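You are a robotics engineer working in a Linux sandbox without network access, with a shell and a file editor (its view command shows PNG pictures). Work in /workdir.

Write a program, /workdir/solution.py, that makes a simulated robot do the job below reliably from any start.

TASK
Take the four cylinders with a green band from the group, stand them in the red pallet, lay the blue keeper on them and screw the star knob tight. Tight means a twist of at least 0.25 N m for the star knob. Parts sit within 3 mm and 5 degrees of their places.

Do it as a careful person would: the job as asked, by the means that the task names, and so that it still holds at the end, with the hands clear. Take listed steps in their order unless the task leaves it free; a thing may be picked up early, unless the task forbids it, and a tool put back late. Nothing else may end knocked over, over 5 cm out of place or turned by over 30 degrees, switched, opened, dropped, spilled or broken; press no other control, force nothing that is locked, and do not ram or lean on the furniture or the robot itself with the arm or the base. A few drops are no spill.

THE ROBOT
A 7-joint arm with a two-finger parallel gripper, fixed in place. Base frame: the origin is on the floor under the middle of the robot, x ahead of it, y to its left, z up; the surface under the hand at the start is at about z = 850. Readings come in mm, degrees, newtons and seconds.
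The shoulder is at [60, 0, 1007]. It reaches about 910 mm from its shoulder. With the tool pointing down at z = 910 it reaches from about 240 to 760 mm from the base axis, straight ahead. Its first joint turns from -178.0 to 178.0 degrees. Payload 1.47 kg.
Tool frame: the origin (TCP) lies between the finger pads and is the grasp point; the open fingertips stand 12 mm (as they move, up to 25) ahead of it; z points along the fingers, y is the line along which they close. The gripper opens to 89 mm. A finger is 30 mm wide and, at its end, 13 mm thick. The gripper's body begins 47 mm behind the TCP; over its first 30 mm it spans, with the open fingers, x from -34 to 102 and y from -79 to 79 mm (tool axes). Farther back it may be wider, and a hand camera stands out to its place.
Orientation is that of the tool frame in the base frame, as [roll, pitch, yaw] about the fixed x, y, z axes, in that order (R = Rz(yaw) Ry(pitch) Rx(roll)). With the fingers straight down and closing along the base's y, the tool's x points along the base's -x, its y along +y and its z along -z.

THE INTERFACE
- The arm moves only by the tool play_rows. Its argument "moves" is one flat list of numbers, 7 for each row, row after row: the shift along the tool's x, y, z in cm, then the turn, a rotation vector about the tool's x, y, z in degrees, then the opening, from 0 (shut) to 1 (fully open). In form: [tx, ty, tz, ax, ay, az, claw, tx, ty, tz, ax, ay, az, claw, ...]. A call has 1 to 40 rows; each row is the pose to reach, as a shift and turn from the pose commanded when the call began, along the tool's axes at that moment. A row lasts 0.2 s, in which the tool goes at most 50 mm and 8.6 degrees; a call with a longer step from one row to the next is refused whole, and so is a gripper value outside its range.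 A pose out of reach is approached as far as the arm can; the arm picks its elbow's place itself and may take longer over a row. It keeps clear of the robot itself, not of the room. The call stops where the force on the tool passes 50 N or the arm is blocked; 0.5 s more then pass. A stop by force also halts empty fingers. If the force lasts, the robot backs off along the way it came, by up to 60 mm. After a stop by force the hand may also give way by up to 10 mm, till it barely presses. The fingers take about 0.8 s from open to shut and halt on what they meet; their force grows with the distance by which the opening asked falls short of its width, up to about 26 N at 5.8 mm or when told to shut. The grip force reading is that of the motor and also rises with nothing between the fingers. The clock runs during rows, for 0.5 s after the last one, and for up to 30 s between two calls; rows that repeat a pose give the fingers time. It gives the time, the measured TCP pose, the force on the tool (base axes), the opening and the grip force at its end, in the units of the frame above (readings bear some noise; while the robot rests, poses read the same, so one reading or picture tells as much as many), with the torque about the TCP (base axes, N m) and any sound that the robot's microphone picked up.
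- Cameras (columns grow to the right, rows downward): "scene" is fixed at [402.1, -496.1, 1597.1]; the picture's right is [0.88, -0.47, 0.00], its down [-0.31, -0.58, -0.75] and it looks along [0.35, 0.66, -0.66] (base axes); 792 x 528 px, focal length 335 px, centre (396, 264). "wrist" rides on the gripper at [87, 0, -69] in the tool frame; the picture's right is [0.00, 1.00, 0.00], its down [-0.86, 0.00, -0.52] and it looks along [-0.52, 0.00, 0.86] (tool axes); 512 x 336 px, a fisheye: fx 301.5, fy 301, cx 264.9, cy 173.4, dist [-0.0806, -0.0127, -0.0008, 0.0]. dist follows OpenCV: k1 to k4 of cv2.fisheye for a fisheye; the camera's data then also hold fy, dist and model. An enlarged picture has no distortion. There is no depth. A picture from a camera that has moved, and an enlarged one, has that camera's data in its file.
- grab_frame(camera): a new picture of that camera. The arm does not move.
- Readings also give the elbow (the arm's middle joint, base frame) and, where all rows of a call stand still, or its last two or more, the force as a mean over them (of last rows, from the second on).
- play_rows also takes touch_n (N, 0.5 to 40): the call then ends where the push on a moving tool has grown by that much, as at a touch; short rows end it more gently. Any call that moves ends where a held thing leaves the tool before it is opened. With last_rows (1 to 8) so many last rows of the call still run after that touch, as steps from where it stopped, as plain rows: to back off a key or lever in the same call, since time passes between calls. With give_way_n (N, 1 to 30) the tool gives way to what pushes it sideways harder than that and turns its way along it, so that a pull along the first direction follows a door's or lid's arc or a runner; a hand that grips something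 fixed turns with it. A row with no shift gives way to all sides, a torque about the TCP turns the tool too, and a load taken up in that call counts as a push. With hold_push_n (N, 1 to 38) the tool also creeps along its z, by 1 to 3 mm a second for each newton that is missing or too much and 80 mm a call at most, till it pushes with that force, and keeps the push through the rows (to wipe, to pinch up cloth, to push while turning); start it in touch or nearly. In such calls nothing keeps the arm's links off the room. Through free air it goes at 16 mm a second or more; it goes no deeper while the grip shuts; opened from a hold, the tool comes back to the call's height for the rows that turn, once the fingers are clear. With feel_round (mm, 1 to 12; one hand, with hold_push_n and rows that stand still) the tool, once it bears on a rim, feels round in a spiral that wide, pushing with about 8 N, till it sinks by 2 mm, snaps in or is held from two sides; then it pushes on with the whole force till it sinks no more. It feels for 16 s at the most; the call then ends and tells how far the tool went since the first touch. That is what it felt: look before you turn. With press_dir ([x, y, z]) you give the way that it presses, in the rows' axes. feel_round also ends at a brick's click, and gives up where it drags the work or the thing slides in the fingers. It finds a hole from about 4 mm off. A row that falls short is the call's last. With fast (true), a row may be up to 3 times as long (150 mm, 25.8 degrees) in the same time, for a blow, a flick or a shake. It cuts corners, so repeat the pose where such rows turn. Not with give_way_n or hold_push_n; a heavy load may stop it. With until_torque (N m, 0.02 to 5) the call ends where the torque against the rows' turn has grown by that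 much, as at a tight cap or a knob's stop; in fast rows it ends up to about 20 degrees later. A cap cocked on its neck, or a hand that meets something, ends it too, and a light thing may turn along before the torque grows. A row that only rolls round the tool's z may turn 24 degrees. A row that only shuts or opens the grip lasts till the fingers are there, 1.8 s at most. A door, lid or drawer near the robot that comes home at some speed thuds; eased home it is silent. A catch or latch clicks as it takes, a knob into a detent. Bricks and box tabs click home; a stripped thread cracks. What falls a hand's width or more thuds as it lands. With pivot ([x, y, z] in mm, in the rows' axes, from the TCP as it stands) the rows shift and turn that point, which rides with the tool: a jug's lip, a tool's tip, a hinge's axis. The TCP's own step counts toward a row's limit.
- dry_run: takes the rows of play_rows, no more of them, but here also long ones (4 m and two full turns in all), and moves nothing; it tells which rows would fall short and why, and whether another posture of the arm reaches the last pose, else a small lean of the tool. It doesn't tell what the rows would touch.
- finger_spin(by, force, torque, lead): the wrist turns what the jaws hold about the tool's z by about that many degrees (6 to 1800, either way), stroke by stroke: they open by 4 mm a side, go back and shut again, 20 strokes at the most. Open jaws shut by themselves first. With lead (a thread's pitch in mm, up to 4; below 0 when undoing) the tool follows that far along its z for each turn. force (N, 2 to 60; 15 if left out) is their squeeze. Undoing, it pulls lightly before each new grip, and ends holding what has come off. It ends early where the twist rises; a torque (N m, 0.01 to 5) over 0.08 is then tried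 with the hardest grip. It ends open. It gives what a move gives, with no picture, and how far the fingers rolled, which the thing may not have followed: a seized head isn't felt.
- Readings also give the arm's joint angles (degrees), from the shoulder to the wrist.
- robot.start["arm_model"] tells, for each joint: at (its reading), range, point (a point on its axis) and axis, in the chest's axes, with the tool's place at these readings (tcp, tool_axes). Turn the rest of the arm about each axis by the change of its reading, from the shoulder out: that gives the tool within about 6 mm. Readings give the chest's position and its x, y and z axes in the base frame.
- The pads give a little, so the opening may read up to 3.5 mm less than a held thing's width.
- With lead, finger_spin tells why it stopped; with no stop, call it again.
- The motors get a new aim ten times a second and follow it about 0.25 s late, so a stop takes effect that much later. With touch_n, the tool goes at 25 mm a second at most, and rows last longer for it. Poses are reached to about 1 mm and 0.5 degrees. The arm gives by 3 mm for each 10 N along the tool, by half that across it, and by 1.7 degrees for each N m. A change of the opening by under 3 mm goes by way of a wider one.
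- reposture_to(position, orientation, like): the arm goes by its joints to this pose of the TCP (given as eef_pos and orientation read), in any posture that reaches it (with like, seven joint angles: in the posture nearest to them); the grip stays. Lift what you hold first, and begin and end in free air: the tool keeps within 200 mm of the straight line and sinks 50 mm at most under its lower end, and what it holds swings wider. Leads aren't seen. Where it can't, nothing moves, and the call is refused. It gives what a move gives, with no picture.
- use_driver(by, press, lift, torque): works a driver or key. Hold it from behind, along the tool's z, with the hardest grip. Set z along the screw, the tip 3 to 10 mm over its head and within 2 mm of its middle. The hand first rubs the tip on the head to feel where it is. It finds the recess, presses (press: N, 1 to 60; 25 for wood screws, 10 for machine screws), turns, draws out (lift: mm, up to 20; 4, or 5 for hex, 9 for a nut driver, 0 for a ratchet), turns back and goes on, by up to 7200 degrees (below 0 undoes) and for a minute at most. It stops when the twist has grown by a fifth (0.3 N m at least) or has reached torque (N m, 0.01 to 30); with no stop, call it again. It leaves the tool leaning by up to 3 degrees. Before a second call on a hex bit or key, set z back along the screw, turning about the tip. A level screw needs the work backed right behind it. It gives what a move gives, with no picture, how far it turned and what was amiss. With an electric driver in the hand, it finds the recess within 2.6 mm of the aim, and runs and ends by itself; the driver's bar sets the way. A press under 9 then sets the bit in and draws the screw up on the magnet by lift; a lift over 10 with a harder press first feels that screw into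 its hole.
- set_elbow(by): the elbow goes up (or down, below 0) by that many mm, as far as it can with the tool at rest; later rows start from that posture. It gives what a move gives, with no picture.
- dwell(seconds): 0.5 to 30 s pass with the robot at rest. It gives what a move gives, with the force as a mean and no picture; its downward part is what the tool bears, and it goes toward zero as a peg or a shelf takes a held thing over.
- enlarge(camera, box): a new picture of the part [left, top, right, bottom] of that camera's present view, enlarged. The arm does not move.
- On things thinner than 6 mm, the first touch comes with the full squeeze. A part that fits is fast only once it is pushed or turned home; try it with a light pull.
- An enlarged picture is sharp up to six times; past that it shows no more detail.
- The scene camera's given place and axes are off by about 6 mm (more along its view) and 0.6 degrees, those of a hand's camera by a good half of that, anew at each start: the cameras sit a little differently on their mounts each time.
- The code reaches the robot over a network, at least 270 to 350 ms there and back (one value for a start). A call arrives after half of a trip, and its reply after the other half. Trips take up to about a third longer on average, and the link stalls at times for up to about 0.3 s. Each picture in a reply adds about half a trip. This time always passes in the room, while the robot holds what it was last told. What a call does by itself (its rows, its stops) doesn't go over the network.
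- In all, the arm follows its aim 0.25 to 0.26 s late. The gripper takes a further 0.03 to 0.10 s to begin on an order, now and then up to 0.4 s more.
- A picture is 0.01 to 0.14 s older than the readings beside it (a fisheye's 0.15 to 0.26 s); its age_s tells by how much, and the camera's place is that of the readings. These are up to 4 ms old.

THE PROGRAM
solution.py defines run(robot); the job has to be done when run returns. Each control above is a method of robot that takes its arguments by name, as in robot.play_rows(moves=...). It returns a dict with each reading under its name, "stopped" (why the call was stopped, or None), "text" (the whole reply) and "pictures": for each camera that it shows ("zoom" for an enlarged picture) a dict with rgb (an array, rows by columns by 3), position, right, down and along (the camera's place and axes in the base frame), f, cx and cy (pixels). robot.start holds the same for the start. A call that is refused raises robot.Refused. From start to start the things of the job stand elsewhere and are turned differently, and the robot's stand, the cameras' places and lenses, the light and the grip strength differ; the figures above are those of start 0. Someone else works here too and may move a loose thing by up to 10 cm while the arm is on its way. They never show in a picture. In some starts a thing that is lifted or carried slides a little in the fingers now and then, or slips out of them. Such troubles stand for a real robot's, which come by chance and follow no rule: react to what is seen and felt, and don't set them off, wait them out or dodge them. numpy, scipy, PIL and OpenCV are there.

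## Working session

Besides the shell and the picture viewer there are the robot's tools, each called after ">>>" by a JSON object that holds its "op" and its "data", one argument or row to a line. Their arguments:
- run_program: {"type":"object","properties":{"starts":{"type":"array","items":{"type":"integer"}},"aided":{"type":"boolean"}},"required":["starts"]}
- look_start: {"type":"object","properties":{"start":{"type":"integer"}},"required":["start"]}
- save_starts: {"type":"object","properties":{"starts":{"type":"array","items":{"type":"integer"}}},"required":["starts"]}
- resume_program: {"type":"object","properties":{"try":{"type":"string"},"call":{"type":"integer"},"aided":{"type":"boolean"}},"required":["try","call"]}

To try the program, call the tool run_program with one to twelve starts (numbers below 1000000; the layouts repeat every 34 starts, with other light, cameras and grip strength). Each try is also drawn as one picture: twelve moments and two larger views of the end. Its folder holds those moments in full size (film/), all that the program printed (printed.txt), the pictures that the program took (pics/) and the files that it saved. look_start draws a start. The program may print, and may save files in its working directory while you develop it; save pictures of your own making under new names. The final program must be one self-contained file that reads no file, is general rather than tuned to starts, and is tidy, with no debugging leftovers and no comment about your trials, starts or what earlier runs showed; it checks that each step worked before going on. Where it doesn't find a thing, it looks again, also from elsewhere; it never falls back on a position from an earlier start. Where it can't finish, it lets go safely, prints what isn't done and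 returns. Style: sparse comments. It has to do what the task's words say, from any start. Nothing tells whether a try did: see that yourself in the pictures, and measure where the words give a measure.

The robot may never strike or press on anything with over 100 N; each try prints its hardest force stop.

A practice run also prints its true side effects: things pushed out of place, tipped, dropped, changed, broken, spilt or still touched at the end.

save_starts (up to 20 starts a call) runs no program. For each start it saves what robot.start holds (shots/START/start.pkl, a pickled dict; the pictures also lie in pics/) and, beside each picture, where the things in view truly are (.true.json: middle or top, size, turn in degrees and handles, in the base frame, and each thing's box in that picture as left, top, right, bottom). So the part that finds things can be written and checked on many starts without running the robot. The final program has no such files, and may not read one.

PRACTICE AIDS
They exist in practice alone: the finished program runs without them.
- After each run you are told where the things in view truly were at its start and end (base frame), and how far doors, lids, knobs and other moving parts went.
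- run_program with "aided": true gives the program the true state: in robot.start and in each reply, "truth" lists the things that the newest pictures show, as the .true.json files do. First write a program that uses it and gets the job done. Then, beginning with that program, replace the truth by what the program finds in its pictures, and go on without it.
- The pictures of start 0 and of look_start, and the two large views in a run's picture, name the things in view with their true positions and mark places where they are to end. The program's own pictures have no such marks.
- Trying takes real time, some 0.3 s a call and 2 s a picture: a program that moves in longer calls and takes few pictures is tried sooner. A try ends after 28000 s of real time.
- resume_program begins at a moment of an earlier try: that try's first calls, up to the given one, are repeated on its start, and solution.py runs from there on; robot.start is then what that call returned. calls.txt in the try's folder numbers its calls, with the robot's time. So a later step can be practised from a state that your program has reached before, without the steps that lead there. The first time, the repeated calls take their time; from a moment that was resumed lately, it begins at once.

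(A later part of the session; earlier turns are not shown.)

```bash
cd /workdir && sed -n 1,430p solution.py
```

```text
"""Loads the transfer pallet: four banded cylinders, the keeper, then the star knob.

Lengths are in mm and angles in degrees. A pose is a place p and a rotation matrix R.
"""
from contextlib import suppress
from itertools import product

import cv2
import numpy as np
from scipy.spatial.transform import Rotation

X, Y, Z = np.eye(3)
DOWN = np.diag([1.0, -1.0, -1.0])
TABLE = 850.0
SHOULDER = np.array([60.0, 0.0, 1006.5])
UPPER_ARM, FOREARM, OFFSET, HAND = 297.6, 351.2, 76.0, 246.8
CAMERA = np.array([87.0, 0.0, -69.0])
FULL_OPENING = 88.8
MAX_TWIST = 150


class Setback(Exception):
    """A step did not work; the job goes on from a new survey."""


# ---------------------------------------------------------------- geometry

def turn(vector):
    return Rotation.from_rotvec(vector, degrees=True).as_matrix()


def turn_of(R):
    return Rotation.from_matrix(R).as_rotvec(degrees=True)


def norm(v):
    return np.linalg.norm(v, axis=-1)


def unit(v):
    return v / np.maximum(norm(v), 1e-9)[..., None]


def wrap(angle, period=360):
    return (angle + period / 2) % period - period / 2


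def at(p, z):
    return np.array([p[0], p[1], z], float)


def apart(a, b):
    return norm((a - b)[..., :2])


def swing(a, b):
    """The shortest turn, as a rotation vector, from direction a to direction b."""
    axis = np.cross(a, b)
    return unit(axis) * np.degrees(np.arctan2(norm(axis), a @ b))


def tilt_of(R):
    return np.degrees(np.arccos(np.clip(R[..., 2, 2], -1, 1)))


def yaw_of(R):
    return np.degrees(np.arctan2(R[..., 1, 0] - R[..., 0, 1], R[..., 0, 0] + R[..., 1, 1]))


def heading(p):
    return np.degrees(np.arctan2(p[..., 1], p[..., 0] - SHOULDER[0]))


def polar(angle, radius, z):
    return at(SHOULDER + turn(Z * angle) @ X * radius, z)


def hand(yaw, pitch=0.0):
    """Fingers down, the camera's side toward yaw and raised by pitch."""
    return turn(Z * yaw) @ turn(-Y * pitch) @ DOWN


def twist_of(p, R):
    """About the last joint's angle at this pose."""
    return wrap(heading(p) - yaw_of(R @ DOWN))


def slack(p, R):
    """How far the pose lies within the arm's reach."""
    z = R[..., 2]
    wrist = p - HAND * z - SHOULDER
    along = (wrist * z).sum(-1)
    outer = UPPER_ARM + FOREARM - np.hypot(along, norm(wrist - along[..., None] * z) - OFFSET)
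    return np.minimum(outer, np.minimum(apart(p, SHOULDER), norm(wrist[..., :2]) + 30) - 205)


def forearm(p, R):
    """Points along the forearm, from the wrist to about where the elbow is."""
    z = R[..., 2]
    wrist = p - HAND * z - SHOULDER
    wrist = wrist - OFFSET * unit(wrist - (wrist * z).sum(-1)[..., None] * z)
    u, span = unit(wrist), norm(wrist)[..., None]
    along = (span ** 2 + UPPER_ARM ** 2 - FOREARM ** 2) / (2 * span)
    elbow = along * u + 0.8 * np.sqrt(np.maximum(UPPER_ARM ** 2 - along ** 2, 0)) * unit(Z - u[..., 2:] * u)
    return np.moveaxis(SHOULDER + np.linspace(wrist, elbow, 6), 0, -2)


def arc(p0, R0, p1, R1, bulge, count=36):
    """Poses round the robot that keep the wrist in range, bent by bulge (heading, radius)."""
    k = np.linspace(0, 1, count)[:, None]
    ends = [[heading(p), apart(p, SHOULDER), p[2], twist_of(p, R),
             *turn(-Z * heading(p)) @ swing(-Z, R[:, 2])] for p, R in ((p0, R0), (p1, R1))]
    way = (1 - k) * ends[0] + k * ends[1]
    way[:, :2] += np.sin(np.pi * k) * bulge
    about = turn(way[:, :1] * Z)
    ps = about[:, :, 0] * way[:, 1:2] + way[:, 2:3] * Z + at(SHOULDER, 0)
    return ps, about @ turn(way[:, 4:]) @ turn(-way[:, 3:4] * Z) @ DOWN


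# ---------------------------------------------------------------- pictures

class View:
    """A wrist picture with the tool's pose; mount is the camera's place and turn on the tool."""

    def __init__(self, picture, p, R, mount):
        self.picture, self.p, self.R, self.mount = picture, p, R, mount
        self.rgb = np.float32(picture["rgb"])
        if picture.get("dist") is not None:
            v, u = np.indices(self.rgb.shape[:2])
            side, below = abs(u - picture["cx"]), v - picture["cy"]
            fingers = (below > 40) & (side > 105 - 0.2 * below) & (side < 110 + 0.9 * below)
            self.rgb[fingers | (np.hypot(side, below) > 262)] = np.nan

    @property
    def eye(self):
        return self.p + self.R @ self.mount[:3]

    def project(self, points):
        c = self.picture
        axes = np.array([c["right"], c["down"], c["along"]]) @ turn(self.R @ self.mount[3:]).T
        x, y, z = np.moveaxis((points - self.eye) @ axes.T, -1, 0)
        if c.get("dist") is None:
            scale = 1 / np.maximum(z, 1e-3)
        else:
            r = np.hypot(x, y) + 1e-9
            angle = np.arctan2(r, z)
            scale = angle * np.polyval([*c["dist"][::-1], 1], np.minimum(angle, 1.2) ** 2) / r
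        return c["cx"] + c["f"] * x * scale - 0.5, c["cy"] + c.get("fy", c["f"]) * y * scale - 0.5

    def sample(self, points):
        u, v = np.float32(self.project(points))
        return cv2.remap(self.rgb, u, v, cv2.INTER_LINEAR, borderValue=(np.nan,) * 3)


def tint(rgb, colour):
    """Rises by about 1 on entering a patch of that colour."""
    r, g, b = np.moveaxis(rgb, -1, 0)
    total = r + g + b + 25
    if colour == "dark":
        return -np.log(total) / 0.45
    excess, scale = {"red": (r - g, 0.14), "green": (g - np.maximum(r, b), 0.1),
                     "blue": (b - r - 0.13 * total, 0.16), "brass": (np.minimum(r, g) - b, 0.12)}[colour]
    return np.clip(excess / total / scale, 0, 1.5)


def find_edges(view, edge, colour, reach):
    """Searches across a model edge; gives the directions, how far off it lies, found, and in view."""
    points, along, outward = edge
    rays = points - view.eye
    across = unit(np.cross(along, rays))
    across *= np.sign((across * outward).sum(1))[:, None]
    step = max(0.7 * norm(rays).mean() / view.picture["f"], reach / 12, 0.15)
    count = int(reach / step) + 7
    offsets = np.arange(-count, count + 1) * step
    rgb = view.sample(points[:, None] + offsets[:, None] * across[:, None])
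    in_view = np.isfinite(rgb).all((1, 2))
    rgb = np.nan_to_num(rgb)
    inside = tint(rgb, colour)
    inside = (inside[:, 1:] + inside[:, :-1]) / 2
    drop = inside[:, :-5] - inside[:, 5:]
    best = (np.minimum(drop, 1.3) * (1 - 0.3 * abs(offsets[3:-3]) / offsets[-1]))[:, 2:-2].argmax(1) + 2
    rows, near = np.arange(len(points)), best[:, None] + np.arange(-2, 8)
    weights = norm(np.diff(rgb, axis=1))[rows[:, None], near] ** 2 + 1e-6
    off = (weights * (offsets[near] + step / 2)).sum(1) / weights.sum(1)
    return across, off, in_view & (drop[rows, best] > 0.6), in_view


# An edge is an array of three rows: its points, their tangents and their outward directions.

def circle(radius, count=36, centre=(0, 0)):
    angle = np.linspace(0, 2 * np.pi, count + 1)
    return np.c_[centre[0] + radius * np.cos(angle), centre[1] + radius * np.sin(angle), 0 * angle]


def fourfold(quarter):
    return np.vstack([quarter @ turn(Z * 90 * i).T for i in range(4)] + [quarter[:1]])


def rim(polygon, z):
    along = unit(np.diff(polygon, axis=0))
    return np.array([(polygon[1:] + polygon[:-1]) / 2 + z * Z, along, np.cross(along, Z)])


def facing(edge, eye):
    return (unit(eye - edge[0]) * edge[2]).sum(1)


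def prism(polygon, z0, z1, eye):
    """The two ends' share of an upright prism's silhouette."""
    edge = rim(polygon, 0)
    upper = (facing(edge, eye) > 0) != (eye[2] > (z0 + z1) / 2)
    edge[0, :, 2] = np.where(upper, z1, z0)
    edge[2, :, 2] = np.where(upper, 1, -1)
    return edge


def flanks(radius, z0, z1, eye, count=4):
    """The two straight lines of a drum's silhouette."""
    half = np.arccos(radius / max(norm(eye[:2]), radius))
    angle = np.arctan2(eye[1], eye[0]) + np.repeat([-half, half], count)
    outward = np.c_[np.cos(angle), np.sin(angle), 0 * angle]
    heights = np.tile(np.linspace(z0, z1, count + 2)[1:-1], 2)
    return np.array([radius * outward + heights[:, None] * Z, 0 * outward + Z, outward])


def drum(radius, z0, z1):
    rings = np.vstack([circle(r, 8 + int(r / 2)) for r in np.arange(radius, 0, -20)])
    return np.vstack([rings + z * Z for z in np.linspace(z0, z1, 2 + int((z1 - z0) / 25))])


def leaning(tilt):
    return [turn(turn(Z * yaw) @ X * tilt) for yaw in range(0, 360, 45)]


# ---------------------------------------------------------------- parts

class Part:
    """A thing with a pose (t, R), found by fitting its edges to pictures.

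    A loose part is WIDTH wide where it is gripped, HOLD up its axis and DEPTH ahead of the TCP.
    Held within SLANT of the tool's axis, it goes into its place by ENTRY, with no more than PUSH;
    the hand needs LIFT above that. If it then stands more than PROUD too high, it has caught on
    an edge. It may be set down at any of the TILTS.
    """
    ENOUGH = 0.5

    def __init__(self, t, R=np.eye(3)):
        self.t, self.R, self.support = np.array(t, float), R, np.zeros(1)

    @property
    def seen(self):
        return np.median(self.support) > self.ENOUGH

    def shows_in(self, views):
        """Whether the views show the part at this very pose."""
        fit = self.fitted(views, (3, 3, 5, 1.5, 1.5, 3))
        return fit.support.sum() > 0.3 and norm(fit.t - self.t) < 6 and norm(swing(fit.R[:, 2], self.R[:, 2])) < 4

    def solids(self):
        return [points @ self.R.T + self.t for points in self.SOLIDS]

    def fitted(self, views, spread, reaches=(8, 5, 3, 2, 1.5), axes=np.eye(3), mount_spread=(1e-3,) * 6):
        """A copy moved onto the edges in the views; its support is the share matched in each.

        The spreads tell how far the pose (along and about axes) and the camera's mount may
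        change. Every view may also be shifted a little, as the arm's readings are noisy.
        """
        part = type(self)(self.t, self.R)
        noise = [(0.002 * norm(v.eye - self.t) if len(views) > 1 else 1e-3) for v in views]
        prior = np.r_[spread, mount_spread, np.repeat(noise, 3)] ** -2.0
        state = np.zeros(len(prior))
        for reach in reaches:
            slopes, errors, owners, in_view = [np.zeros((0, len(state)))], [[]], [], np.zeros(len(views))
            for i, view in enumerate(views):
                own = slice(12 + 3 * i, 15 + 3 * i)
                for colour, edge in self.edges(part.R.T @ (view.eye - part.t)):
                    if not edge.size:
                        continue
                    edge = edge @ part.R.T
                    edge[0] += part.t - state[own]
                    across, off, found, visible = find_edges(view, edge, colour, reach)
                    slope = np.zeros((len(off), len(state)))
                    slope[:, :12] = np.c_[
                        across @ axes, np.radians(np.cross(edge[0] - part.t, across)) @ axes,
                        -across @ view.R, np.radians(np.cross(across, edge[0] - view.eye)) @ view.R]
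                    slope[:, own] = -across
                    slopes.append(slope[found])
                    errors.append(off[found])
                    owners += [i] * found.sum()
                    in_view[i] += visible.sum()
            slopes, errors, change = np.vstack(slopes), np.concatenate(errors), 0 * state
            for width in (1, 0.5, 0.25, 0.15, 0.15):
                weights = (0.3 * reach * (1 + ((errors - slopes @ change) / (width * reach)) ** 2)) ** -2
                change = np.linalg.solve(slopes.T @ (slopes * weights[:, None]) + np.diag(prior),
                                         slopes.T @ (weights * errors) - prior * state)
            state += change
            part.t, part.R = part.t + axes @ change[:3], turn(axes @ change[3:6]) @ part.R
            views[0].mount += change[6:12]
        matched = np.bincount(np.int64(owners), abs(errors - slopes @ change) < 0.8, len(views))
        part.support = matched / np.maximum(in_view, 30)
        return part


class Pallet(Part):
    """Origin: the middle of its underside."""
    NAME, SIZE, ENOUGH = "pallet", 150, 0.33
    FLOOR, EDGE, FACE, STUD = 12.0, 27.0, 30.0, 172.0
    SPREAD = (9, 9, 0.1, 0.01, 0.01, 9)
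    OUTLINE = fourfold(np.array([[x, -89.8, 0] for x in np.linspace(-89.8, 89.8, 15)[:-1]]))
    POCKETS = fourfold(np.array([[45.0, 45.0, 0]]))[:4]
    SOLIDS = [np.vstack([OUTLINE, OUTLINE + FACE * Z]), drum(8, 0, STUD)]

    def edges(self, eye):
        sides = rim(self.OUTLINE, self.EDGE)
        holes = np.hstack([rim(circle(24.55, 24, pocket), self.EDGE) for pocket in self.POCKETS])
        return [("red", sides[:, facing(sides, eye) < 0]), ("dark", holes[:, facing(holes, eye) > 0.15])]

    @classmethod
    def rests(cls, place):
        for places in ([place], place + circle(22, 6)[1:]):
            yield [cls(at(p, TABLE), turn(Z * yaw)) for p in places for yaw in range(0, 90, 15)], cls.SPREAD


class Zone(Part):
    """The room in which a pallet may stand once it has been moved."""
    SOLIDS = [drum(230, 0, Pallet.STUD)]


class Tube(Part):
    """Any of the cylinders. Origin: its middle; both ends are alike."""
    RADIUS, HALF = 23.5, 59.0
    SOLIDS = [drum(RADIUS, -HALF, HALF)]

    def edges(self, eye):
        dark = [flanks(self.RADIUS, -self.HALF, self.HALF, eye, 6)]
        if abs(eye[2]) > self.HALF + 0.4 * norm(eye[:2]):
            end = rim(circle(23.3, 20), np.sign(eye[2]) * 57.7)
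            dark.append(end[:, facing(end, eye) < 0])
            if norm(eye[:2]) > 0.25 * abs(eye[2]):
                dark.append(rim(circle(17.8, 20), np.sign(eye[2]) * 58))
        return [("dark", np.hstack(dark))]


class Band(Part):
    """The green band round a tube's middle."""
    HALF = 12.55

    def edges(self, eye):
        borders = np.hstack([rim(circle(Tube.RADIUS, 56), z) for z in (-self.HALF, self.HALF)])
        # At a grazing angle the band mirrors the table.
        borders = borders[:, ((unit(at(eye, 0)) * borders[2]).sum(1) > 0.55) & (facing(borders, eye) > 0.2)]
        borders[2] = borders[0] * Z / self.HALF
        return [("green", borders)]


class Cylinder(Tube):
    NAME, SIZE = "banded cylinder", 95
    WIDTH, HOLD, DEPTH = 47, 28.0, 3.0
    SLANT, ENTRY, PUSH, LIFT, PROUD = 17, 17.0, 12, 63, 7.5
    TILTS = (0, 10, -10, 90, -90)

    def edges(self, eye):
        return Band(self.t).edges(eye) + super().edges(eye)

    def shows_in(self, views):
        return Band(self.t, self.R).shows_in(views)

    @classmethod
    def rests(cls, place):
        yield [cls(at(place, TABLE + cls.HALF))], (12, 12, 3, 1, 1, 0.01)
        lying = [turn(Z * yaw) @ turn(Y * 90) for yaw in range(0, 180, 20)]
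        yield [cls(at(place, TABLE + cls.RADIUS), R) for R in lying], (12, 12, 6, 4, 4, 15)
        face = at(place, TABLE + Pallet.FACE)
        yield [cls(face + p + cls.HALF * Z) for p in circle(14, 6)], (12, 12, 3, 1, 1, 0.01)
        yield [cls(face + (cls.RADIUS + 35 * R[2, 2]) * Z, R) for R in lying + leaning(25)], (12,) * 6
        yield [cls(face + 15 * Z, R) for R in leaning(70)], (12,) * 6


class Keeper(Part):
    """Origin: under its middle, level with the ends of its spigots."""
    NAME, SIZE = "keeper", 115
    WIDTH, HOLD, DEPTH = 32, 32.0, 13.0
    SLANT, ENTRY, PUSH, LIFT, PROUD = 36, 54.0, 8, 65, 3.5
    TILTS = (0, 10, -10, 20, -20)
    SEAT, PLATE, TOP = 118.0, 19.0, 40.0
    ARM = np.vstack([[[x, -20.9, 0] for x in np.linspace(20.9, 63.1, 7)[:-1]],
                     circle(20.9, 24)[:13] @ turn(-Z * 90).T + 63.1 * X,
                     [[x, 20.9, 0] for x in np.linspace(63.1, 20.9, 7)[1:-1]]])
    OUTLINE = fourfold(ARM @ turn(Z * 45).T)
    SOLIDS = [drum(84, 0, PLATE), drum(16, 0, TOP)]

    def edges(self, eye):
        return [("blue", prism(self.OUTLINE, 13, self.PLATE, eye))]

    @classmethod
    def rests(cls, place):
        spins = [turn(Z * yaw) for yaw in range(0, 90, 15)]
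        yield [cls(at(place, TABLE + 3), spin) for spin in spins], (9, 9, 5, 4, 4, 9)
        yield [cls(at(place, TABLE + 12), R @ spin) for R in leaning(12) for spin in spins[::2]], (12,) * 6


class Knob(Part):
    """Origin: the mouth of its bore; a lobe points along x."""
    NAME, SIZE = "star knob", 55
    WIDTH, HOLD, DEPTH = 42, 23.5, 13.5
    SLANT, ENTRY, PUSH, LIFT, PROUD = 2, 7.0, 3, 35, 3.5
    TILTS = (0, 10, -10, 60, -60, 75, -75, 90, -90, 180)
    BOSS, UNDER, UPPER, TOP = 9.9, 17.6, 29.1, 30.5
    OUTLINE = circle(1, 72) * (18.9 + 2.43 * np.cos(np.linspace(0, 12 * np.pi, 73)))[:, None]
    SOLIDS = [drum(21, UNDER, TOP), drum(BOSS, 0, UNDER)]

    def edges(self, eye):
        star = prism(self.OUTLINE, self.UNDER, self.UPPER, eye)
        boss = np.hstack([prism(circle(self.BOSS, 24), 0, self.UNDER, eye), flanks(self.BOSS, 0, self.UNDER, eye)])
        points = boss[0]
        crossing = points + (eye - points) * ((self.UNDER - points[:, 2]) / (eye[2] - points[:, 2]))[:, None]
        boss = boss[:, (points[:, 2] < self.UNDER - 1) & (norm(crossing[:, :2]) > 21.4)]
        dot = rim(circle(5.9, 24), self.TOP)
        return [("dark", np.hstack([star, boss])), ("brass", dot[:, unit(eye - dot[0])[:, 2] > 0.3])]

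    @classmethod
    def rests(cls, place):
        def resting(R):
            low = (np.vstack(cls.SOLIDS) @ R.T)[:, 2].min()
            return cls(at(place - R[:, 2] * 20, TABLE + 1 - low), R)
        for tilt in (0, 180):
            yield [resting(turn(Z * yaw) @ turn(X * tilt)) for yaw in (0, 20, 40)], (6, 6, 4, 4, 4, 15)
        for tilt in (60, 90):
            yield [resting(turn(Z * yaw) @ turn(X * tilt)) for yaw in range(0, 360, 30)], (6, 6, 3, 12, 12, 15)
```

```bash
cd /workdir && sed -n 430,850p solution.py
```

```text
# ---------------------------------------------------------------- maps of the table

CELL = 2.5
GRID = np.moveaxis(np.mgrid[-400:1000:CELL, -850:950:CELL, 0:1][..., 0], 0, -1)
RADII = apart(GRID, SHOULDER)
MARGINS = (3, 7, 12, 20)
ARM_RADIUS = 82


def cells(points):
    index = np.rint((points[..., :2] - GRID[0, 0, :2]) / CELL).astype(np.int32)
    return np.clip(index, 0, np.array(RADII.shape, np.int32) - 1)


def lookup(layer, points):
    index = cells(points)
    return layer[index[..., 0], index[..., 1]]


def footprint(points):
    return cv2.fillConvexPoly(np.zeros(RADII.shape, np.uint8), cv2.convexHull(cells(points))[..., ::-1], 1)


def disc(outer, inner=-1.0):
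    count = int(outer / CELL)
    r = CELL * np.hypot(*np.mgrid[-count:count + 1, -count:count + 1])
    return np.uint8((r > inner) & (r <= outer))


def blurred(layer, outer, inner=-1.0):
    kernel = disc(outer, inner)
    return cv2.filter2D(np.float32(layer), -1, kernel / kernel.sum())


def peaks(score, least, spacing=35):
    """The places of a map's maxima, best first."""
    found = (score > least) & (score == cv2.dilate(score, disc(spacing / 2)))
    places = []
    for p in GRID[found][np.argsort(-score[found])]:
        if all(apart(p, other) > spacing for other in places):
            places.append(p)
    return places


class Survey:
    """What several pictures from above show when they are laid onto level planes."""

    def __init__(self, views):
        foot, low, middle, high = (np.array([v.sample(GRID + (TABLE + z) * Z) for v in views])
                                   for z in (6, 24, 56, 112))
        white = np.array([np.nanpercentile(plane[RADII < 800], 85, axis=0) for plane in low])[:, None, None]

        def mean(layers, weights=1.0):
            return np.nansum(layers * weights, 0) / ((np.isfinite(layers) * weights).sum(0) + 1e-3)

        def patch(planes, colour, inside, around):
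            layer = mean(tint(planes, colour))
            return blurred(layer, inside) - blurred(layer, 1.3 * around, around)

        def darkness(planes):
            return np.clip((0.52 - (planes / white)[..., ::2].max(-1)) / 0.22, 0, 1)

        warm = np.fmin.reduce((foot / white) @ (X - Z)) > 0.055
        self.clutter = np.uint8(blurred(warm, 30) > 0.35)
        self.bare = cv2.medianBlur(np.uint8(np.fmax.reduce((foot / white).min(-1)) > 0.72), 5) * (1 - self.clutter)
        table = footprint(GRID[cv2.erode(self.bare, disc(20)) > 0]) * (abs(RADII - 550) < 330)

        # The tubes mirror the table when seen from steeply above, so slanting views count most.
        slant = np.array([np.clip(apart(GRID, v.eye) / 200, 0.2, 1) ** 4 for v in views])
        solid = np.min([darkness(planes) for planes in (foot, middle, high)], axis=0)
        tubes = [Tube(at(p, TABLE + Tube.HALF)).fitted(views, (6, 6, 0.5, 0.1, 0.1, 0.01), (9, 5, 3, 2))
                 for p in peaks(blurred(mean(solid, slant), 20) * table, 0.25)]
        self.tubes = [tube for tube in tubes if np.sort(tube.support)[-2:].sum() > 0.38]

        # A knob that has tipped over hides its brass dot; it is then a dark spot on the bare table.
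        dark = np.maximum(mean(darkness(foot)), mean(darkness(low)))
        knobs = blurred(dark, 14) * (1 + 1.5 * blurred(self.bare, 44, 32)) - blurred(dark, 36, 28)
        knobs = (knobs + 3 * patch(low, "brass", 7, 15)) * table * (blurred(self.clutter, 35) < 0.5)
        self.places = {Pallet: peaks(patch(low, "red", 90, 130) * table, 0.3, 90),
                       Cylinder: peaks(patch(middle, "green", 24, 45) * table, 0.03, 45),
                       Keeper: peaks(patch(low, "blue", 50, 90) * table, 0.3, 90),
                       Knob: [p for p in peaks(knobs, 0.3) if all(apart(p, t.t) > 35 for t in self.tubes)]}


def box(xs, ys, zs, spacing=12):
    axes = [np.linspace(a, b, 2 + int(abs(b - a) / spacing)) for a, b in (xs, ys, zs)]
    return np.array([p for p in product(*axes) if any(v in (a[0], a[-1]) for v, a in zip(p, axes))])


def gripper(opening):
    """Points on the hand, in the tool frame."""
    inner, tip = opening / 2, np.interp(opening, [30, 47, 89], [23.5, 21, 12])
    finger = np.vstack([box((-15, 15), (inner, inner + 14), (-15, tip)),
                        box((-17, 17), (inner, inner + 28), (-47, -15))])
    return np.vstack([finger, finger * (1, -1, 1), box((-34, 34), (-79, 79), (-85, -47)),
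                      box((34, 105), (-30, 30), (-95, -48)), box((-42, 42), (-45, 45), (-230, -85), 30)])


class Ground:
    """The heights of all that stands on the table, widened by each of the MARGINS."""

    def __init__(self, solids, clutter):
        top = np.float32(TABLE + 150 * clutter)
        for points in solids:
            top = np.maximum(top, footprint(points) * np.float32(points[:, 2].max()))
        wide = [cv2.dilate(top, disc(margin)) for margin in MARGINS]
        self.layers = np.dstack([w + (w > TABLE) * margin / 2 for w, margin in zip(wide, MARGINS)])
        self.under_arm = cv2.dilate(top, disc(ARM_RADIUS + 15)) + ARM_RADIUS

    def is_bare(self, points):
        return lookup(self.layers, points)[..., 0] <= TABLE

    def shortfall(self, ps, Rs, cloud):
        """How far each pose has to rise for the cloud and the arm to clear everything, for each margin."""
        points = ps[:, None] + cloud @ Rs.transpose(0, 2, 1)
        arm = forearm(ps, Rs)
        return np.maximum((lookup(self.layers, points) - points[..., 2:]).max(1),
                          (lookup(self.under_arm, arm) - arm[..., 2]).max(1)[:, None] + np.array(MARGINS) / 2)

    def cost(self, ps, Rs, cloud, lift):
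        """Of working at each pose, coming from lift above it."""
        room = (self.shortfall(ps, Rs, cloud) < 0).sum(1)
        twist = abs(twist_of(ps, Rs)) / MAX_TWIST
        reach = np.minimum(slack(ps, Rs), slack(ps + lift * Z, Rs))
        cost = np.array([np.inf, 14, 6, 2, 0])[room] + twist ** 4 + np.clip(20 - reach, 0, 20) / 8
        return np.where((twist < 1) & (reach > 4), cost, np.inf)

    def route(self, p0, R0, p1, R1, cloud, low):
        """A way above everything; a low one keeps a load close over the table."""
        best = np.inf, None, None
        for bulge in sorted(product((0, -9, 9, -18, 18), (0, -60, 60, -130, 130, -210)), key=lambda b: norm(b)):
            ps, Rs = arc(p0, R0, p1, R1, bulge)
            rises = self.shortfall(ps, Rs, cloud) + 12
            if low:
                rises = np.maximum(rises, (TABLE + 26 - ps[:, 2] - (Rs[:, 2] @ cloud.T).min(1))[:, None])
            along = np.r_[0, np.cumsum(apart(ps[1:], ps[:-1]))]
            for rise, penalty in zip(rises.T, (900, 400, 120, 0)):
                z = ps[:, 2] + (rise if low else np.maximum(rise, 0))
                z = (z - 1.5 * np.maximum(abs(along[:, None] - along) - 15, 0)).max(1)
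                way = np.c_[ps[:, :2], z]
                cost = penalty + along[-1] + abs(np.diff(np.r_[p0[2], z, p1[2]])).sum() + low * 3 * z.mean()
                if cost < best[0] and slack(way, Rs).min() > 2 and heading(way).max() < 110:
                    best = cost, way, Rs
        if best[1] is None:
            raise Setback("there is no free way within reach")
        return best[1:]


# ---------------------------------------------------------------- the arm

HINDERED = ("out of reach", "leant on")


class Arm:
    """Moves in the base frame and keeps track of the measured and the commanded pose."""

    def __init__(self, robot):
        self.robot = robot
        self.mount = np.r_[CAMERA, 0, 0, 0]
        self.offsets = []
        self.target = self.lens = None
        self.read(robot.start)
        self.sync()
        self.claw = 0.0 if robot.start["gripper_force"] > 10 else min(self.opening / FULL_OPENING, 1.0)

    def read(self, reply):
        model = self.robot.start["arm_model"]
        p = np.array(model["tcp"], float)
        for i in reversed(range(7)):
            R = turn(unit(np.array(model["axis"][i])) * (reply["joint angles"][i] - model["at"][i]))
            p = model["point"][i] + R @ (p - model["point"][i])
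        # The joint angles are less noisy than the TCP reading, which gives their offset.
        self.offsets = self.offsets[-11:] + [reply["eef_pos"] - p]
        self.p = p + np.mean(self.offsets, axis=0)
        self.R = Rotation.from_euler("xyz", reply["orientation"], degrees=True).as_matrix()
        self.opening = reply["opening"]
        self.reply = reply
        return reply

    def call(self, control, **arguments):
        try:
            return self.read(getattr(self.robot, control)(**arguments))
        except self.robot.Refused as refusal:
            raise Setback(f"{control} was refused: {refusal}") from None

    def sync(self):
        self.aim_p, self.aim_R = self.p, self.R

    @property
    def holding(self):
        return self.claw == 0 and self.opening > 8 and self.reply["gripper_force"] > 4

    def follow(self, ps, Rs, step=40.0, **options):
        """Goes through these poses, easing in and out; tells whether it got to the last."""
        self.target = ps[-1], Rs[-1]
        ps, Rs = np.array([self.aim_p, *ps]), np.array([self.aim_R, *Rs])
        shifts, turns = np.diff(ps, axis=0), turn_of(Rs[:-1].transpose(0, 2, 1) @ Rs[1:])
        marks = np.r_[0, np.cumsum(np.maximum(norm(shifts), norm(turns) * step / 8) + 1e-6)]
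        pace = np.zeros(0)
        while pace.sum() < marks[-1]:
            k = np.arange(len(pace) + 1)
            pace = np.minimum(step, 1.5 * 1.7 ** np.minimum(k + 2, k[::-1]))
        way = np.interp(np.cumsum(pace) / pace.sum() * marks[-1], marks, np.arange(len(marks)))
        way = np.r_[way, way[-1], way[-1]]
        i = np.minimum(way.astype(int), len(shifts) - 1)
        share = (way - i)[:, None]
        ps, Rs = ps[i] + share * shifts[i], Rs[i] @ turn(share * turns[i])
        while len(ps):
            turns = turn_of(self.aim_R.T @ Rs[:40])
            count = int(np.cumprod(norm(turns) < 165).sum())
            rows = np.c_[(ps[:count] - self.aim_p) @ self.aim_R / 10, turns[:count], [self.claw] * count]
            reply = self.call("play_rows", moves=rows.ravel().tolist(), **options)
            p, R, ps, Rs = ps[count - 1], Rs[count - 1], ps[count:], Rs[count:]
            miss = turn_of(R.T @ self.R)
            if reply["stopped"] or norm(self.p - p) > 12 or any(sign in reply["text"] for sign in HINDERED):
                self.sync()
                return False
            trust = 0.0 if len(ps) else 0.3
            self.aim_p, self.aim_R = p + trust * (self.p - p), R @ turn(trust * miss)
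        return True

    def move(self, p, R=None, step=40.0, **options):
        return self.follow([p], [self.aim_R if R is None else R], step, **options)

    def set_fingers(self, width):
        self.claw = float(np.clip(width / FULL_OPENING, 0, 1))
        self.call("play_rows", moves=[0, 0, 0, 0, 0, 0, self.claw] * 4)

    def press(self, force):
        """Bears down for a moment, giving way to the sides."""
        self.call("play_rows", moves=[0, 0, 0, 0, 0, 0, self.claw] * 8, hold_push_n=force, give_way_n=2)
        self.sync()

    def spin(self, **arguments):
        reply = self.call("finger_spin", **arguments)
        self.claw = min(self.opening / FULL_OPENING, 1.0)
        self.sync()
        return reply

    def repose(self, p, R):
        """Goes by the joints, which also brings the elbow back to the top; tells whether there was a way."""
        try:
            self.read(self.robot.reposture_to(
                position=p.tolist(), orientation=Rotation.from_matrix(R).as_euler("xyz", degrees=True).tolist(),
                like=[float(heading(p)), 0, 0, 90, 0, 90, float(twist_of(p, R))]))
        except self.robot.Refused:
            return False
        self.sync()
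        if self.reply["stopped"]:
            raise Setback(self.reply["stopped"])
        return True

    def look(self, point=None, size=0.0):
        """The whole picture, or an enlarged one that reaches by size round a point."""
        if point is None:
            picture = self.robot.grab_frame(camera="wrist")["pictures"]["wrist"]
            self.lens = View(picture, self.p, self.R, self.mount)
            return self.lens
        middle = np.array(self.lens.project(self.lens.p + self.lens.R @ self.R.T @ (point - self.p)))
        half = self.lens.picture["f"] * np.arctan2(size, norm(point - self.p - self.R @ CAMERA))
        corners = np.clip([middle - half, middle + half], 0, self.lens.rgb.shape[1::-1])
        if (corners[1] - corners[0]).min() < half / 2:
            raise Setback("the place to look at is out of view")
        picture = self.robot.enlarge(camera="wrist", box=corners.ravel().tolist())["pictures"]["zoom"]
        return View(picture, self.p, self.R, self.mount)


# ---------------------------------------------------------------- the job

SWEEP = ((90, 480), (50, 480), (10, 480), (-30, 480))
STATIONS = ((48, 560), (38, 380), (16, 560), (0, 380), (-16, 560), (-38, 380), (-48, 560))
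SPINS = [turn(Z * yaw) for yaw in range(0, 360, 10)]
NUDGES = [0 * X, 0 * X, *circle(2, 6)[[0, 3, 1, 4, 2, 5]], *circle(3.8, 10)[:-1]]
DETOUR = 25.0
LEAD, STROKE_START = 1.25, -90
TIGHT, FIRM = 0.35, 0.55
ROUNDS, STALLS = 32, 10


class Job:
    def __init__(self, robot):
        self.arm = Arm(robot)
        self.chance = np.random.default_rng(1)
        self.middle = self.map = self.pallet = self.held = None
        self.ground = Ground([], 0 * RADII)
        self.calibrated = self.tight = False
        self.loaded, self.misses = [], []
        self.stalls = 0
        self.remaining = "the cylinders, the keeper and the knob"

    # ---- looking

    def overlook(self, angle, radius, z=1370.0, pitch=31.0):
        """Takes the camera there, or as near as the robot's own mast allows."""
        angle = np.clip(angle, -75, np.interp(radius, [380, 500], [88, 100]))
        for inward, outward in ((0, 0), (6, 15), (14, 30), (28, 0)):
            yaw = angle - np.sign(angle) * inward
            R = hand(yaw, pitch)
            if self.arm.repose(polar(yaw, radius + outward, z) - R @ CAMERA, R):
                return
        raise Setback("the camera cannot be brought to its place")

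    def scan(self, stations):
        views = []
        for angle, radius in stations:
            self.overlook(angle, radius)
            views.append(self.arm.look())
        return Survey(views)

    def survey(self):
        self.arm.set_fingers(FULL_OPENING)
        if self.middle is None:
            places = self.scan(SWEEP).places
            angles = [heading(p) for p in places[Pallet][:1] + places[Keeper][:1] + places[Cylinder][:3]]
            if not angles:
                raise Setback("no part is in view")
            self.middle = (min(angles) + max(angles)) / 2
        shift = self.chance.uniform(-1, 1, 2) * (7, 20) * min(1 + self.stalls / 2, 3)
        self.map = self.scan([(self.middle + angle + shift[0], radius + shift[1]) for angle, radius in STATIONS])

    def inspect(self, place, size):
        """Enlarged views of a place from three sides; a fourth side stands in where the mast blocks one."""
        arm, distance = self.arm, apart(place, SHOULDER)
        radii = np.clip(distance + np.array([0, 0, 0, 170]) * np.sign(475 - distance), 390, 560)
        sides = np.array([-230, 0, 230, -160]) + self.chance.uniform(-20, 20, 4) * min(self.stalls, 4)
        views = []
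        for side, radius in zip(sides / radii, radii):
            pitch = 31 + np.degrees(np.arctan2(distance * np.cos(side) - radius, 1320 - place[2]))
            self.overlook(heading(place) + np.degrees(side), radius, 1320, np.clip(pitch, 12, 40))
            if not views or apart(arm.p + arm.R @ CAMERA, views[-1].eye) > 90:
                views.append(arm.look(place, size))
            if len(views) == 3:
                break
        return views

    @staticmethod
    def identify(kind, place, views):
        """The best fit among the ways that this kind of part can rest; none lies sunk in the table."""
        def merit(part):
            return part.support.mean() * (part.t[2] > TABLE - 8)

        best = kind(place)
        for guesses, spread in kind.rests(place):
            rough = sorted((guess.fitted(views, spread, (14, 9, 5, 3)) for guess in guesses), key=merit)
            best = max([best] + [part.fitted(views, spread, (3, 2, 1.5)) for part in rough[-3:]], key=merit)
            if best.support.mean() > 0.65:
                break
        return best

    def find(self, kind, places):
        for place in places[:4 + 2 * self.stalls]:
            place = at(place, TABLE + (45 if kind is Cylinder else 20))
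            views = self.inspect(place, kind.SIZE)
            part = self.identify(kind, place, views)
            if part.seen and part.shows_in(views) and all(norm(part.t - seat.t) > 6 for seat in self.seats(kind)):
                return part
        raise Setback(f"the {kind.NAME} was not found")

    def seats(self, kind):
        pallet = self.pallet
        if kind is Cylinder:
            return [Cylinder(pallet.t + pallet.R @ p + (Pallet.FLOOR + Cylinder.HALF) * Z) for p in Pallet.POCKETS]
        return [kind(pallet.t + (Keeper.SEAT if kind is Keeper else Pallet.STUD - Knob.ENTRY) * Z, pallet.R)]

    def review(self):
        """Finds the pallet and what sits in its places."""
        known = self.pallet
        for place in sorted(self.map.places[Pallet][:3], key=lambda p: apart(p, known.t) if known else 0):
            views = self.inspect(at(place, TABLE + 70), Pallet.SIZE)
            # A pallet that was moved along a side still fits its old pose in part.
            fits = [known.fitted(views, Pallet.SPREAD)] if known else []
            pallet = max(fits + [self.identify(Pallet, place, views)], key=lambda part: part.support.mean())
            if pallet.seen:
                break
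        else:
            raise Setback("the pallet was not found")
        if not known or apart(known.t, pallet.t) > 2 or abs(wrap(yaw_of(known.R) - yaw_of(pallet.R), 90)) > 1.5:
            self.pallet = pallet
        self.loaded = [seat for seat in self.seats(Keeper) if seat.shows_in(views)]
        self.loaded += [seat for seat in self.seats(Cylinder) if self.loaded or seat.shows_in(views)]
        return views

    def calibrate(self, views):
        """Finds the camera's true mount from views of the pallet with the wrist turned all round."""
        angle = heading(self.pallet.t)
        place = polar(angle, np.clip(apart(self.pallet.t, SHOULDER), 250, 615), TABLE + 235)
        for twist in (135, 45, -45, -135):
            self.travel(place, hand(angle - twist))
            views.append(self.arm.look(self.pallet.t + 27 * Z, 140))
        before = self.arm.mount.copy()
        pallet = self.pallet.fitted(views, (5, 5, 0.1, 0.01, 0.01, 3), (10, 6, 4, 2.5, 1.5, 1.5),
                                    mount_spread=(4, 4, 4, 0.4, 0.4, 0.4))
        if np.median(pallet.support) < 0.5:
            self.arm.mount[:] = before
            raise Setback("the views of the pallet do not agree")
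        self.pallet, self.calibrated = pallet, True
        self.withdraw()

    def chart(self, parts=(), without=None):
        """The ground with the pallet, the standing tubes and these parts on it."""
        outline = self.pallet.solids()[0]
        near_pallet = cv2.dilate(footprint(outline), disc(15))
        tubes = [tube for tube in self.map.tubes
                 if not lookup(near_pallet, tube.t) and (without is None or apart(tube.t, without.t) > 30)]
        solids = [s for part in (self.pallet, *self.loaded, *tubes, *parts) for s in part.solids()]
        keepers = [at(p, TABLE) for p in self.map.places[Keeper][:1] if not isinstance(without, Keeper)]
        knobs = [at(p, TABLE) for p in self.map.places[Knob][:1] if not isinstance(without, Knob)]
        solids += [p + drum(85, 0, 46) for p in keepers if not lookup(near_pallet, p)]
        solids += [p + drum(22, 0, 35) for p in knobs if not lookup(near_pallet, p)]
        return Ground(solids, self.map.clutter * (1 - cv2.dilate(near_pallet, disc(25))))

    # ---- moving

    def in_hand(self):
        return type(self.held)(self.arm.p + self.arm.R @ self.held.t, self.arm.R @ self.held.R)

    def take_on(self, part):
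        self.held = type(part)((part.t - self.arm.p) @ self.arm.R, self.arm.R.T @ part.R)
```

```bash
cd /workdir && sed -n 850,1211p solution.py
```

```text
    def travel(self, p, R):
        """A load goes slowly and stops at a touch; it goes on if it has only slid a little."""
        arm, held = self.arm, self.held
        for _ in range(4):
            cloud = np.vstack([gripper(arm.opening)] + (self.held.solids() if held else []))
            end = p + R @ (held.t - self.held.t) if held else p
            ps, Rs = self.ground.route(arm.aim_p, arm.aim_R, end, R, cloud, low=bool(held))
            if ps[0, 2] > arm.aim_p[2] + 3:
                self.require(arm.move(ps[0], step=12), "rising")
            if not held:
                return self.travel_empty([*ps, end], [*Rs, R])
            if arm.follow([*ps[1:], end], [*Rs[1:], R], 20, touch_n=4):
                return
            if not arm.reply["stopped"]:
                break
            if type(held) is Cylinder and arm.reply["contact_force"][2] > -2:
                self.release()
                raise Setback(f"the {held.NAME} has slipped")
            if not self.examine() or norm(self.held.t - held.t) > 18:
                break
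        self.require(False, f"carrying the {held.NAME}")

    def travel_empty(self, ps, Rs):
        """If the arm is hindered on its way down, it goes back up the way that it came."""
        arm = self.arm
        try:
            self.require(arm.follow(ps[1:], Rs[1:], 30), "travelling")
        except Setback:
            if ps[0][2] > arm.p[2]:
                reached = norm(ps - arm.p).argmin()
                arm.follow(ps[reached::-1], Rs[reached::-1], 20)
            raise

    def require(self, done, doing):
        if not done:
            self.misses.append(self.arm.target)
            raise Setback(f"the arm {'was stopped' if self.arm.reply['stopped'] else 'fell short'} while {doing}")

    def withdraw(self):
        """Takes the empty hand straight up from the work, then to where it can move freely."""
        arm = self.arm
        if arm.p[2] < TABLE + 290:
            angle = np.clip(heading(arm.p), -75, 100)
            self.travel(polar(angle, np.clip(apart(arm.p, SHOULDER), 350, 540), TABLE + 310),
                        hand(angle - twist_of(arm.aim_p, arm.aim_R)))

    def settle(self, p, R):
        for _ in range(3):
            self.require(self.arm.move(p, R, step=10), "aligning")
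            if norm(self.arm.p - p) < 0.8:
                break

    # ---- picking up

    @staticmethod
    def grasps(part):
        """Tool poses that hold the part, each with the part as it then lies in the hand."""
        kind = type(part)
        ends = [part.R] + ([part.R @ DOWN] if kind is Cylinder else [])
        for R in [R for R in ends if kind is not Cylinder or tilt_of(R) < 120]:
            axis, tilt = R[:, 2], tilt_of(R)
            if 20 < tilt < 160:
                yaws = np.degrees(np.arctan2(axis[1], axis[0])) + np.array([0, 180])
            else:
                yaws = np.degrees(np.arctan2(R[1, 0], R[0, 0])) + np.arange(0, 360, 60 if kind is Knob else 10)
            hold = part.t + axis * (8 if kind is Knob and tilt > 120 else kind.HOLD)
            floor = max(TABLE + 2, np.vstack(part.solids())[:, 2].min() + 1)
            if kind is Keeper or kind is Knob and tilt > 160:
                floor = part.solids()[0][:, 2].max() + (-2 if kind is Keeper else 2)
            for yaw in yaws:
                level = np.degrees(np.arctan2(-axis @ turn(Z * yaw) @ X, axis[2]))
                for pitch in level % 5 + np.arange(-60, 60, 5):
                    if tilt < 20 and abs(pitch) > 35:
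                        continue
                    tool = hand(yaw, pitch)
                    p = hold - kind.DEPTH * tool[:, 2]
                    lowest = p[2] + 23.5 * tool[2, 2] - 15 * abs(tool[2, 0])
                    p = p + max(0, floor + 1 - lowest) * Z
                    yield p, tool, pitch, wrap(level - pitch), kind((part.t - p) @ tool, tool.T @ R)

    def costs(self, ps, Rs, opening, lift):
        """Of working at each pose; those near a pose that the arm has missed cost more."""
        costs = self.ground.cost(ps, Rs, gripper(opening), lift)
        for p, R in self.misses:
            costs += 6 * (apart(ps, p) < 45) * np.exp(-(norm(turn_of(R.T @ Rs)) / 35) ** 2)
        return costs

    def placings(self, held, goals):
        """The tool poses that bring the held part to each goal, and their costs."""
        Rs = np.array([goal.R @ held.R.T for goal in goals])
        ps = np.array([goal.t for goal in goals]) - Rs @ held.t
        costs = self.costs(ps, Rs, held.WIDTH + 14, held.LIFT)
        if type(held) is Knob:
            costs += abs(twist_of(ps, Rs) - STROKE_START) / 20
        return ps, Rs, costs - np.array([apart(goal.t, SHOULDER) for goal in goals]) / 40

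    def choose_grasp(self, part, goals):
        options = list(self.grasps(part))
        ps, Rs, pitches, slants, helds = zip(*options)
        ps, Rs, pitches, slants = np.array(ps), np.array(Rs), np.array(pitches), np.array(slants)
        costs = self.costs(ps, Rs, part.WIDTH + 22, part.LIFT)
        costs += (pitches / 22) ** 2 + (slants / 18) ** 2 + self.chance.uniform(0, 0.5, len(costs))
        onward = {}
        for slant in np.unique(np.round(slants[np.isfinite(costs)])):
            held = helds[np.flatnonzero(np.round(slants) == slant)[0]]
            onward[slant] = np.inf if abs(slant) > part.SLANT else self.placings(held, goals)[2].min()
        if not onward:
            self.misses.append((part.t, DOWN))
            raise Setback(f"the {part.NAME} cannot be gripped where it is")
        limit = DETOUR - max(apart(goal.t, SHOULDER) for goal in goals) / 40
        best = np.argmin(costs + [min(onward.get(slant, np.inf), limit) for slant in np.round(slants)])
        return ps[best], Rs[best], helds[best]

    def grip(self, part, goals):
        arm = self.arm
        self.ground = self.chart(without=part)
        p, R, held = self.choose_grasp(part, goals)
        clear, self.ground = self.ground, self.chart([part], without=part)
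        arm.set_fingers(part.WIDTH + 22)
        top = np.vstack(part.solids())[:, 2].max()
        above = at(p, top + 40)
        self.travel(above, R)
        part = type(part)(p + R @ held.t, R @ held.R)
        closer = part.fitted([arm.look(part.t, part.SIZE)], (4, 4, 0.7, 0.7, 0.7, 4))
        if closer.support[0] < 0.35:
            raise Setback(f"the {part.NAME} is no longer where it was")
        if type(part) is Knob:
            R = turn(Z * yaw_of(closer.R @ part.R.T)) @ R
        p = closer.t - R @ held.t
        self.settle(at(p, above[2]), R)
        self.require(arm.move(p, R, step=5, touch_n=4), f"reaching for the {part.NAME}")
        self.take_on(closer)
        self.held.t[1] = held.t[1]
        arm.set_fingers(0)
        if not arm.holding:
            raise Setback(f"the fingers closed beside the {part.NAME}")
        self.ground = clear

    def examine(self):
        """Measures how the part lies between the fingers now; tells whether it was seen there."""
        arm = self.arm
        if not arm.holding:
            raise Setback(f"the {self.held.NAME} has left the fingers")
        part = self.in_hand()
        view = arm.look(part.t, part.SIZE * 0.7)
        best, merit = None, 0.3
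        for slide, angle in ((0, 0), (12, 0), (25, 0), *product((0, 20), (15, -15, 30, -30, 45, -45))):
            R = turn(arm.R[:, 1] * angle)
            guess = type(part)(arm.p + R @ (part.t - arm.p) - slide * Z, R @ part.R)
            fit = guess.fitted([view], (5, 0.4, 5, 0.7, 6, 3), (8, 5, 3, 2, 1.5), axes=arm.R)
            score = fit.support[0] - norm(fit.t - part.t) / 200 - norm(turn_of(fit.R @ part.R.T)) / 400
            if score > merit:
                best, merit = fit, score
            if merit > 0.5:
                break
        if best:
            self.take_on(best)
        return best is not None

    # ---- setting down

    def release(self):
        arm, part = self.arm, self.in_hand()
        arm.set_fingers(arm.opening + 15)
        self.held = None
        self.ground = self.chart([part], without=part)
        self.rise(np.vstack(part.solids())[:, 2].max() + 35)

    def rise(self, z):
        arm = self.arm
        while z > arm.aim_p[2] and slack(at(arm.aim_p, z), arm.aim_R) < 2:
            z -= 3
        if z > arm.aim_p[2]:
            self.require(arm.move(at(arm.aim_p, z), step=10), "rising")

    def choose_spot(self):
        """A tool pose that sets the held part on free ground, as nearly upright as the hand can turn it."""
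        arm, held, part = self.arm, self.held, self.in_hand()
        free = self.map.bare * self.ground.is_bare(GRID) * (abs(heading(GRID) - min(self.middle, 35)) < 55)
        room = cv2.distanceTransform(free, cv2.DIST_L2, 5) * CELL - norm(held.SOLIDS[0][:, :2]).max()
        merit = np.minimum(room, 70) * 3 - apart(GRID, part.t) - 3 * np.maximum(abs(RADII - 480) - 140, 0)
        spots = peaks(np.float32(np.where(room > 15, merit, -1e4)), -1e3, 50)[:8]
        upright = turn(swing(part.R[:, 2], Z)) @ part.R
        for tilt in held.TILTS if spots else ():
            R = upright @ turn(held.R[1] * tilt)
            low = (np.vstack(held.SOLIDS) @ R.T)[:, 2].min()
            goals = [type(held)(at(spot, TABLE - low + 4), spin @ R) for spot in spots for spin in SPINS]
            ps, Rs, costs = self.placings(held, goals)
            costs -= np.repeat(lookup(merit, np.array(spots)), len(SPINS)) / 25
            costs += abs(twist_of(ps, Rs) - twist_of(arm.p, arm.R)) / 100
            costs += [np.inf if not self.ground.is_bare(goal.solids()[0]).all() else 0 for goal in goals]
            if tilt == 180:
                # Left upside down, it needs room for a hand that leans far enough to turn it over.
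                leaned = np.array([hand(yaw, 60) for yaw in yaw_of(Rs @ DOWN)])
                costs += self.costs(ps, leaned, held.WIDTH + 22, held.LIFT)
            elif abs(tilt) > 20:
                # A part that lies across the arm's way is the easiest to stand up.
                costs += [6 * abs(goal.R[:, 2] @ unit(at(goal.t - SHOULDER, 0))) for goal in goals]
                costs += self.chance.uniform(0, 4, len(costs))
            costs[tilt_of(Rs @ DOWN) > 62] = np.inf
            if np.isfinite(costs.min()):
                return ps[costs.argmin()], Rs[costs.argmin()], tilt
        raise Setback(f"there is no free spot for the {held.NAME}")

    def set_aside(self):
        arm = self.arm
        p, R, tilt = self.choose_spot()
        self.travel(p + 22 * Z, R)
        self.examine()
        if not tilt:
            R = turn(swing(self.in_hand().R[:, 2], Z)) @ arm.R
            self.require(arm.move(arm.aim_p, R, step=10), "aligning")
        arm.move(p - 30 * Z, R, step=1.5, touch_n=4)
        self.release()

    def sight(self, goal):
        """Makes sure that the pallet is still under the hand; a cylinder's goal follows it."""
        below = self.loaded[0] if type(goal) is Knob else self.pallet
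        fit = below.fitted([self.arm.look(goal.t, 120)], (1, 1, 0.01, 0.01, 0.01, 0.5), (6, 4, 2.5, 1.5))
        if fit.support[0] < 0.1:
            self.ground = self.chart([Zone(self.pallet.t)])
            raise Setback("the pallet is no longer where it was")
        if type(goal) is not Cylinder:
            return goal
        self.pallet = fit
        return Cylinder(fit.t + fit.R @ below.R.T @ (goal.t - below.t), goal.R)

    def insert(self, goals):
        """Takes the held part to the best goal and lowers it in; tells whether it could."""
        arm, kind = self.arm, type(self.held)
        ps, Rs, costs = self.placings(self.held, goals)
        best = costs.argmin()
        if not np.isfinite(costs[best]) or tilt_of(self.held.R @ DOWN) > kind.SLANT + 4:
            return False
        goal = goals[best]
        self.travel(ps[best] + (kind.ENTRY + 12) * Z, Rs[best])
        for nudge in NUDGES[:8 if kind is Cylinder else None]:
            goal = self.sight(goal)
            if not self.examine():
                raise Setback(f"the {kind.NAME} is not seen between the fingers")
            R = goal.R @ self.held.R.T
            p = goal.t - R @ self.held.t + goal.R @ nudge
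            self.settle(p + (kind.ENTRY + 5) * Z, R)
            arm.move(p - 4 * Z, R, step=1.5, touch_n=kind.PUSH)
            if kind is Knob and arm.holding:
                arm.press(5)
            if self.examine() and self.in_hand().t[2] < goal.t[2] + kind.PROUD:
                return True
            self.require(arm.move(at(arm.aim_p, p[2] + kind.ENTRY + 8), R, step=6), "backing out")
        raise Setback(f"the {kind.NAME} does not go into its place")

    # ---- the steps

    def load(self, kind, places, seats, spins):
        """Fetches a part and puts it in; tells whether it is there, still held."""
        goals = [kind(seat.t, spin @ seat.R) for seat in seats for spin in spins]
        self.grip(self.find(kind, places), goals)
        self.require(self.arm.move(self.arm.aim_p + 26 * Z, step=6), "lifting")
        self.examine()
        if self.insert(goals):
            return True
        self.set_aside()
        return False

    def tighten(self):
        """Screws down the knob, which is on the stud and between the fingers."""
        arm, self.held = self.arm, None
        for _ in range(20):
            back = 60 * round((STROKE_START - arm.reply["joint angles"][6]) / 60)
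            if back:
                if arm.holding:
                    arm.set_fingers(Knob.WIDTH + 18)
                Rs = [hand(yaw_of(arm.R @ DOWN) - back * share) for share in (0.5, 1)]
                self.require(arm.follow([at(self.pallet.t, arm.p[2])] * 2, Rs), "turning back")
            stop = arm.spin(by=180, lead=LEAD, torque=TIGHT)["stopped"]
            if stop:
                break
        if "torque asked for" not in (stop or ""):
            raise Setback(f"the knob did not get tight ({stop or 'it turns freely'})")
        self.tight = True
        arm.spin(by=30, lead=LEAD, torque=FIRM)

    def advance(self):
        """Does the next step that the pallet needs; tells whether the job is finished."""
        self.survey()
        views = self.review()
        self.ground = self.chart()
        if not self.calibrated:
            self.calibrate(views)
        empty = [seat for seat in self.seats(Cylinder) if all(apart(seat.t, other.t) > 5 for other in self.loaded)]
        if empty:
            self.remaining = f"{len(empty)} cylinder(s), the keeper and the knob"
            places = [p for p in self.map.places[Cylinder] if all(apart(p, seat.t) > 40 for seat in self.loaded)]
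            places[:len(empty)] = sorted(places[:len(empty)], key=lambda p: (
                apart(p, self.pallet.t) > 120, sum(apart(p, miss) < 70 for miss, _ in self.misses),
                apart(p, SHOULDER)))
            if self.load(Cylinder, places, empty, SPINS):
                self.release()
        elif len(self.loaded) == 4:
            self.remaining = "the keeper and the knob"
            if self.load(Keeper, self.map.places[Keeper], self.seats(Keeper), SPINS[::9]):
                self.release()
        else:
            self.remaining = "the knob"
            return self.fasten(views)
        return False

    def fasten(self, views):
        """Puts on the knob and tightens it; tells whether it is seen to be down on the keeper."""
        seat, = self.seats(Knob)
        knob = max((Knob(seat.t - 4 * Z, turn(Z * yaw)).fitted(views, (2, 2, 6, 1, 1, 15)) for yaw in (0, 20, 40)),
                   key=lambda part: part.support.mean())
        if knob.seen and apart(knob.t, seat.t) < 5:
            if self.tight and knob.t[2] < self.pallet.t[2] + Keeper.SEAT + Keeper.TOP + 3.5:
                return True
            self.grip(Knob(knob.t, turn(Z * yaw_of(knob.R))), [Knob(knob.t, spin) for spin in SPINS])
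            self.tighten()
        elif self.load(Knob, self.map.places[Knob], [Knob(seat.t)], SPINS):
            self.tighten()
        return False

    def recover(self):
        """Leaves the hand empty and clear of the work."""
        arm = self.arm
        if self.held and arm.holding:
            self.rise(arm.p[2] + 20)
            self.examine()
            self.set_aside()
        self.held = None
        if arm.claw == 0:
            arm.set_fingers(70)
        self.rise(TABLE + 160)
        self.withdraw()

    def give_up(self):
        """Lets go on a free spot, or else on whatever lies under the hand."""
        with suppress(Setback):
            return self.recover()
        with suppress(Setback):
            if self.arm.holding:
                self.arm.move(at(self.arm.aim_p, TABLE), step=2, touch_n=4)
            self.held = None
            self.recover()


def run(robot):
    job = Job(robot)
    for _ in range(ROUNDS):
        try:
            job.recover()
            if job.advance():
                print("Done: four cylinders and the keeper are on the pallet, and the knob is tight.")
                return
            job.stalls = 0
        except (Setback, ValueError, cv2.error) as setback:
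            job.stalls += 1
            print(f"Setback: {setback}.")
            if job.stalls == STALLS:
                break
    job.give_up()
    print(f"Not done: {job.remaining}.")
```

```bash
cd /workdir && cp solution.py dev/final_candidate_3.py && md5sum solution.py
```

```text
ecc76b137f9e0ec5ab2385f1b66fc16b  solution.py
```

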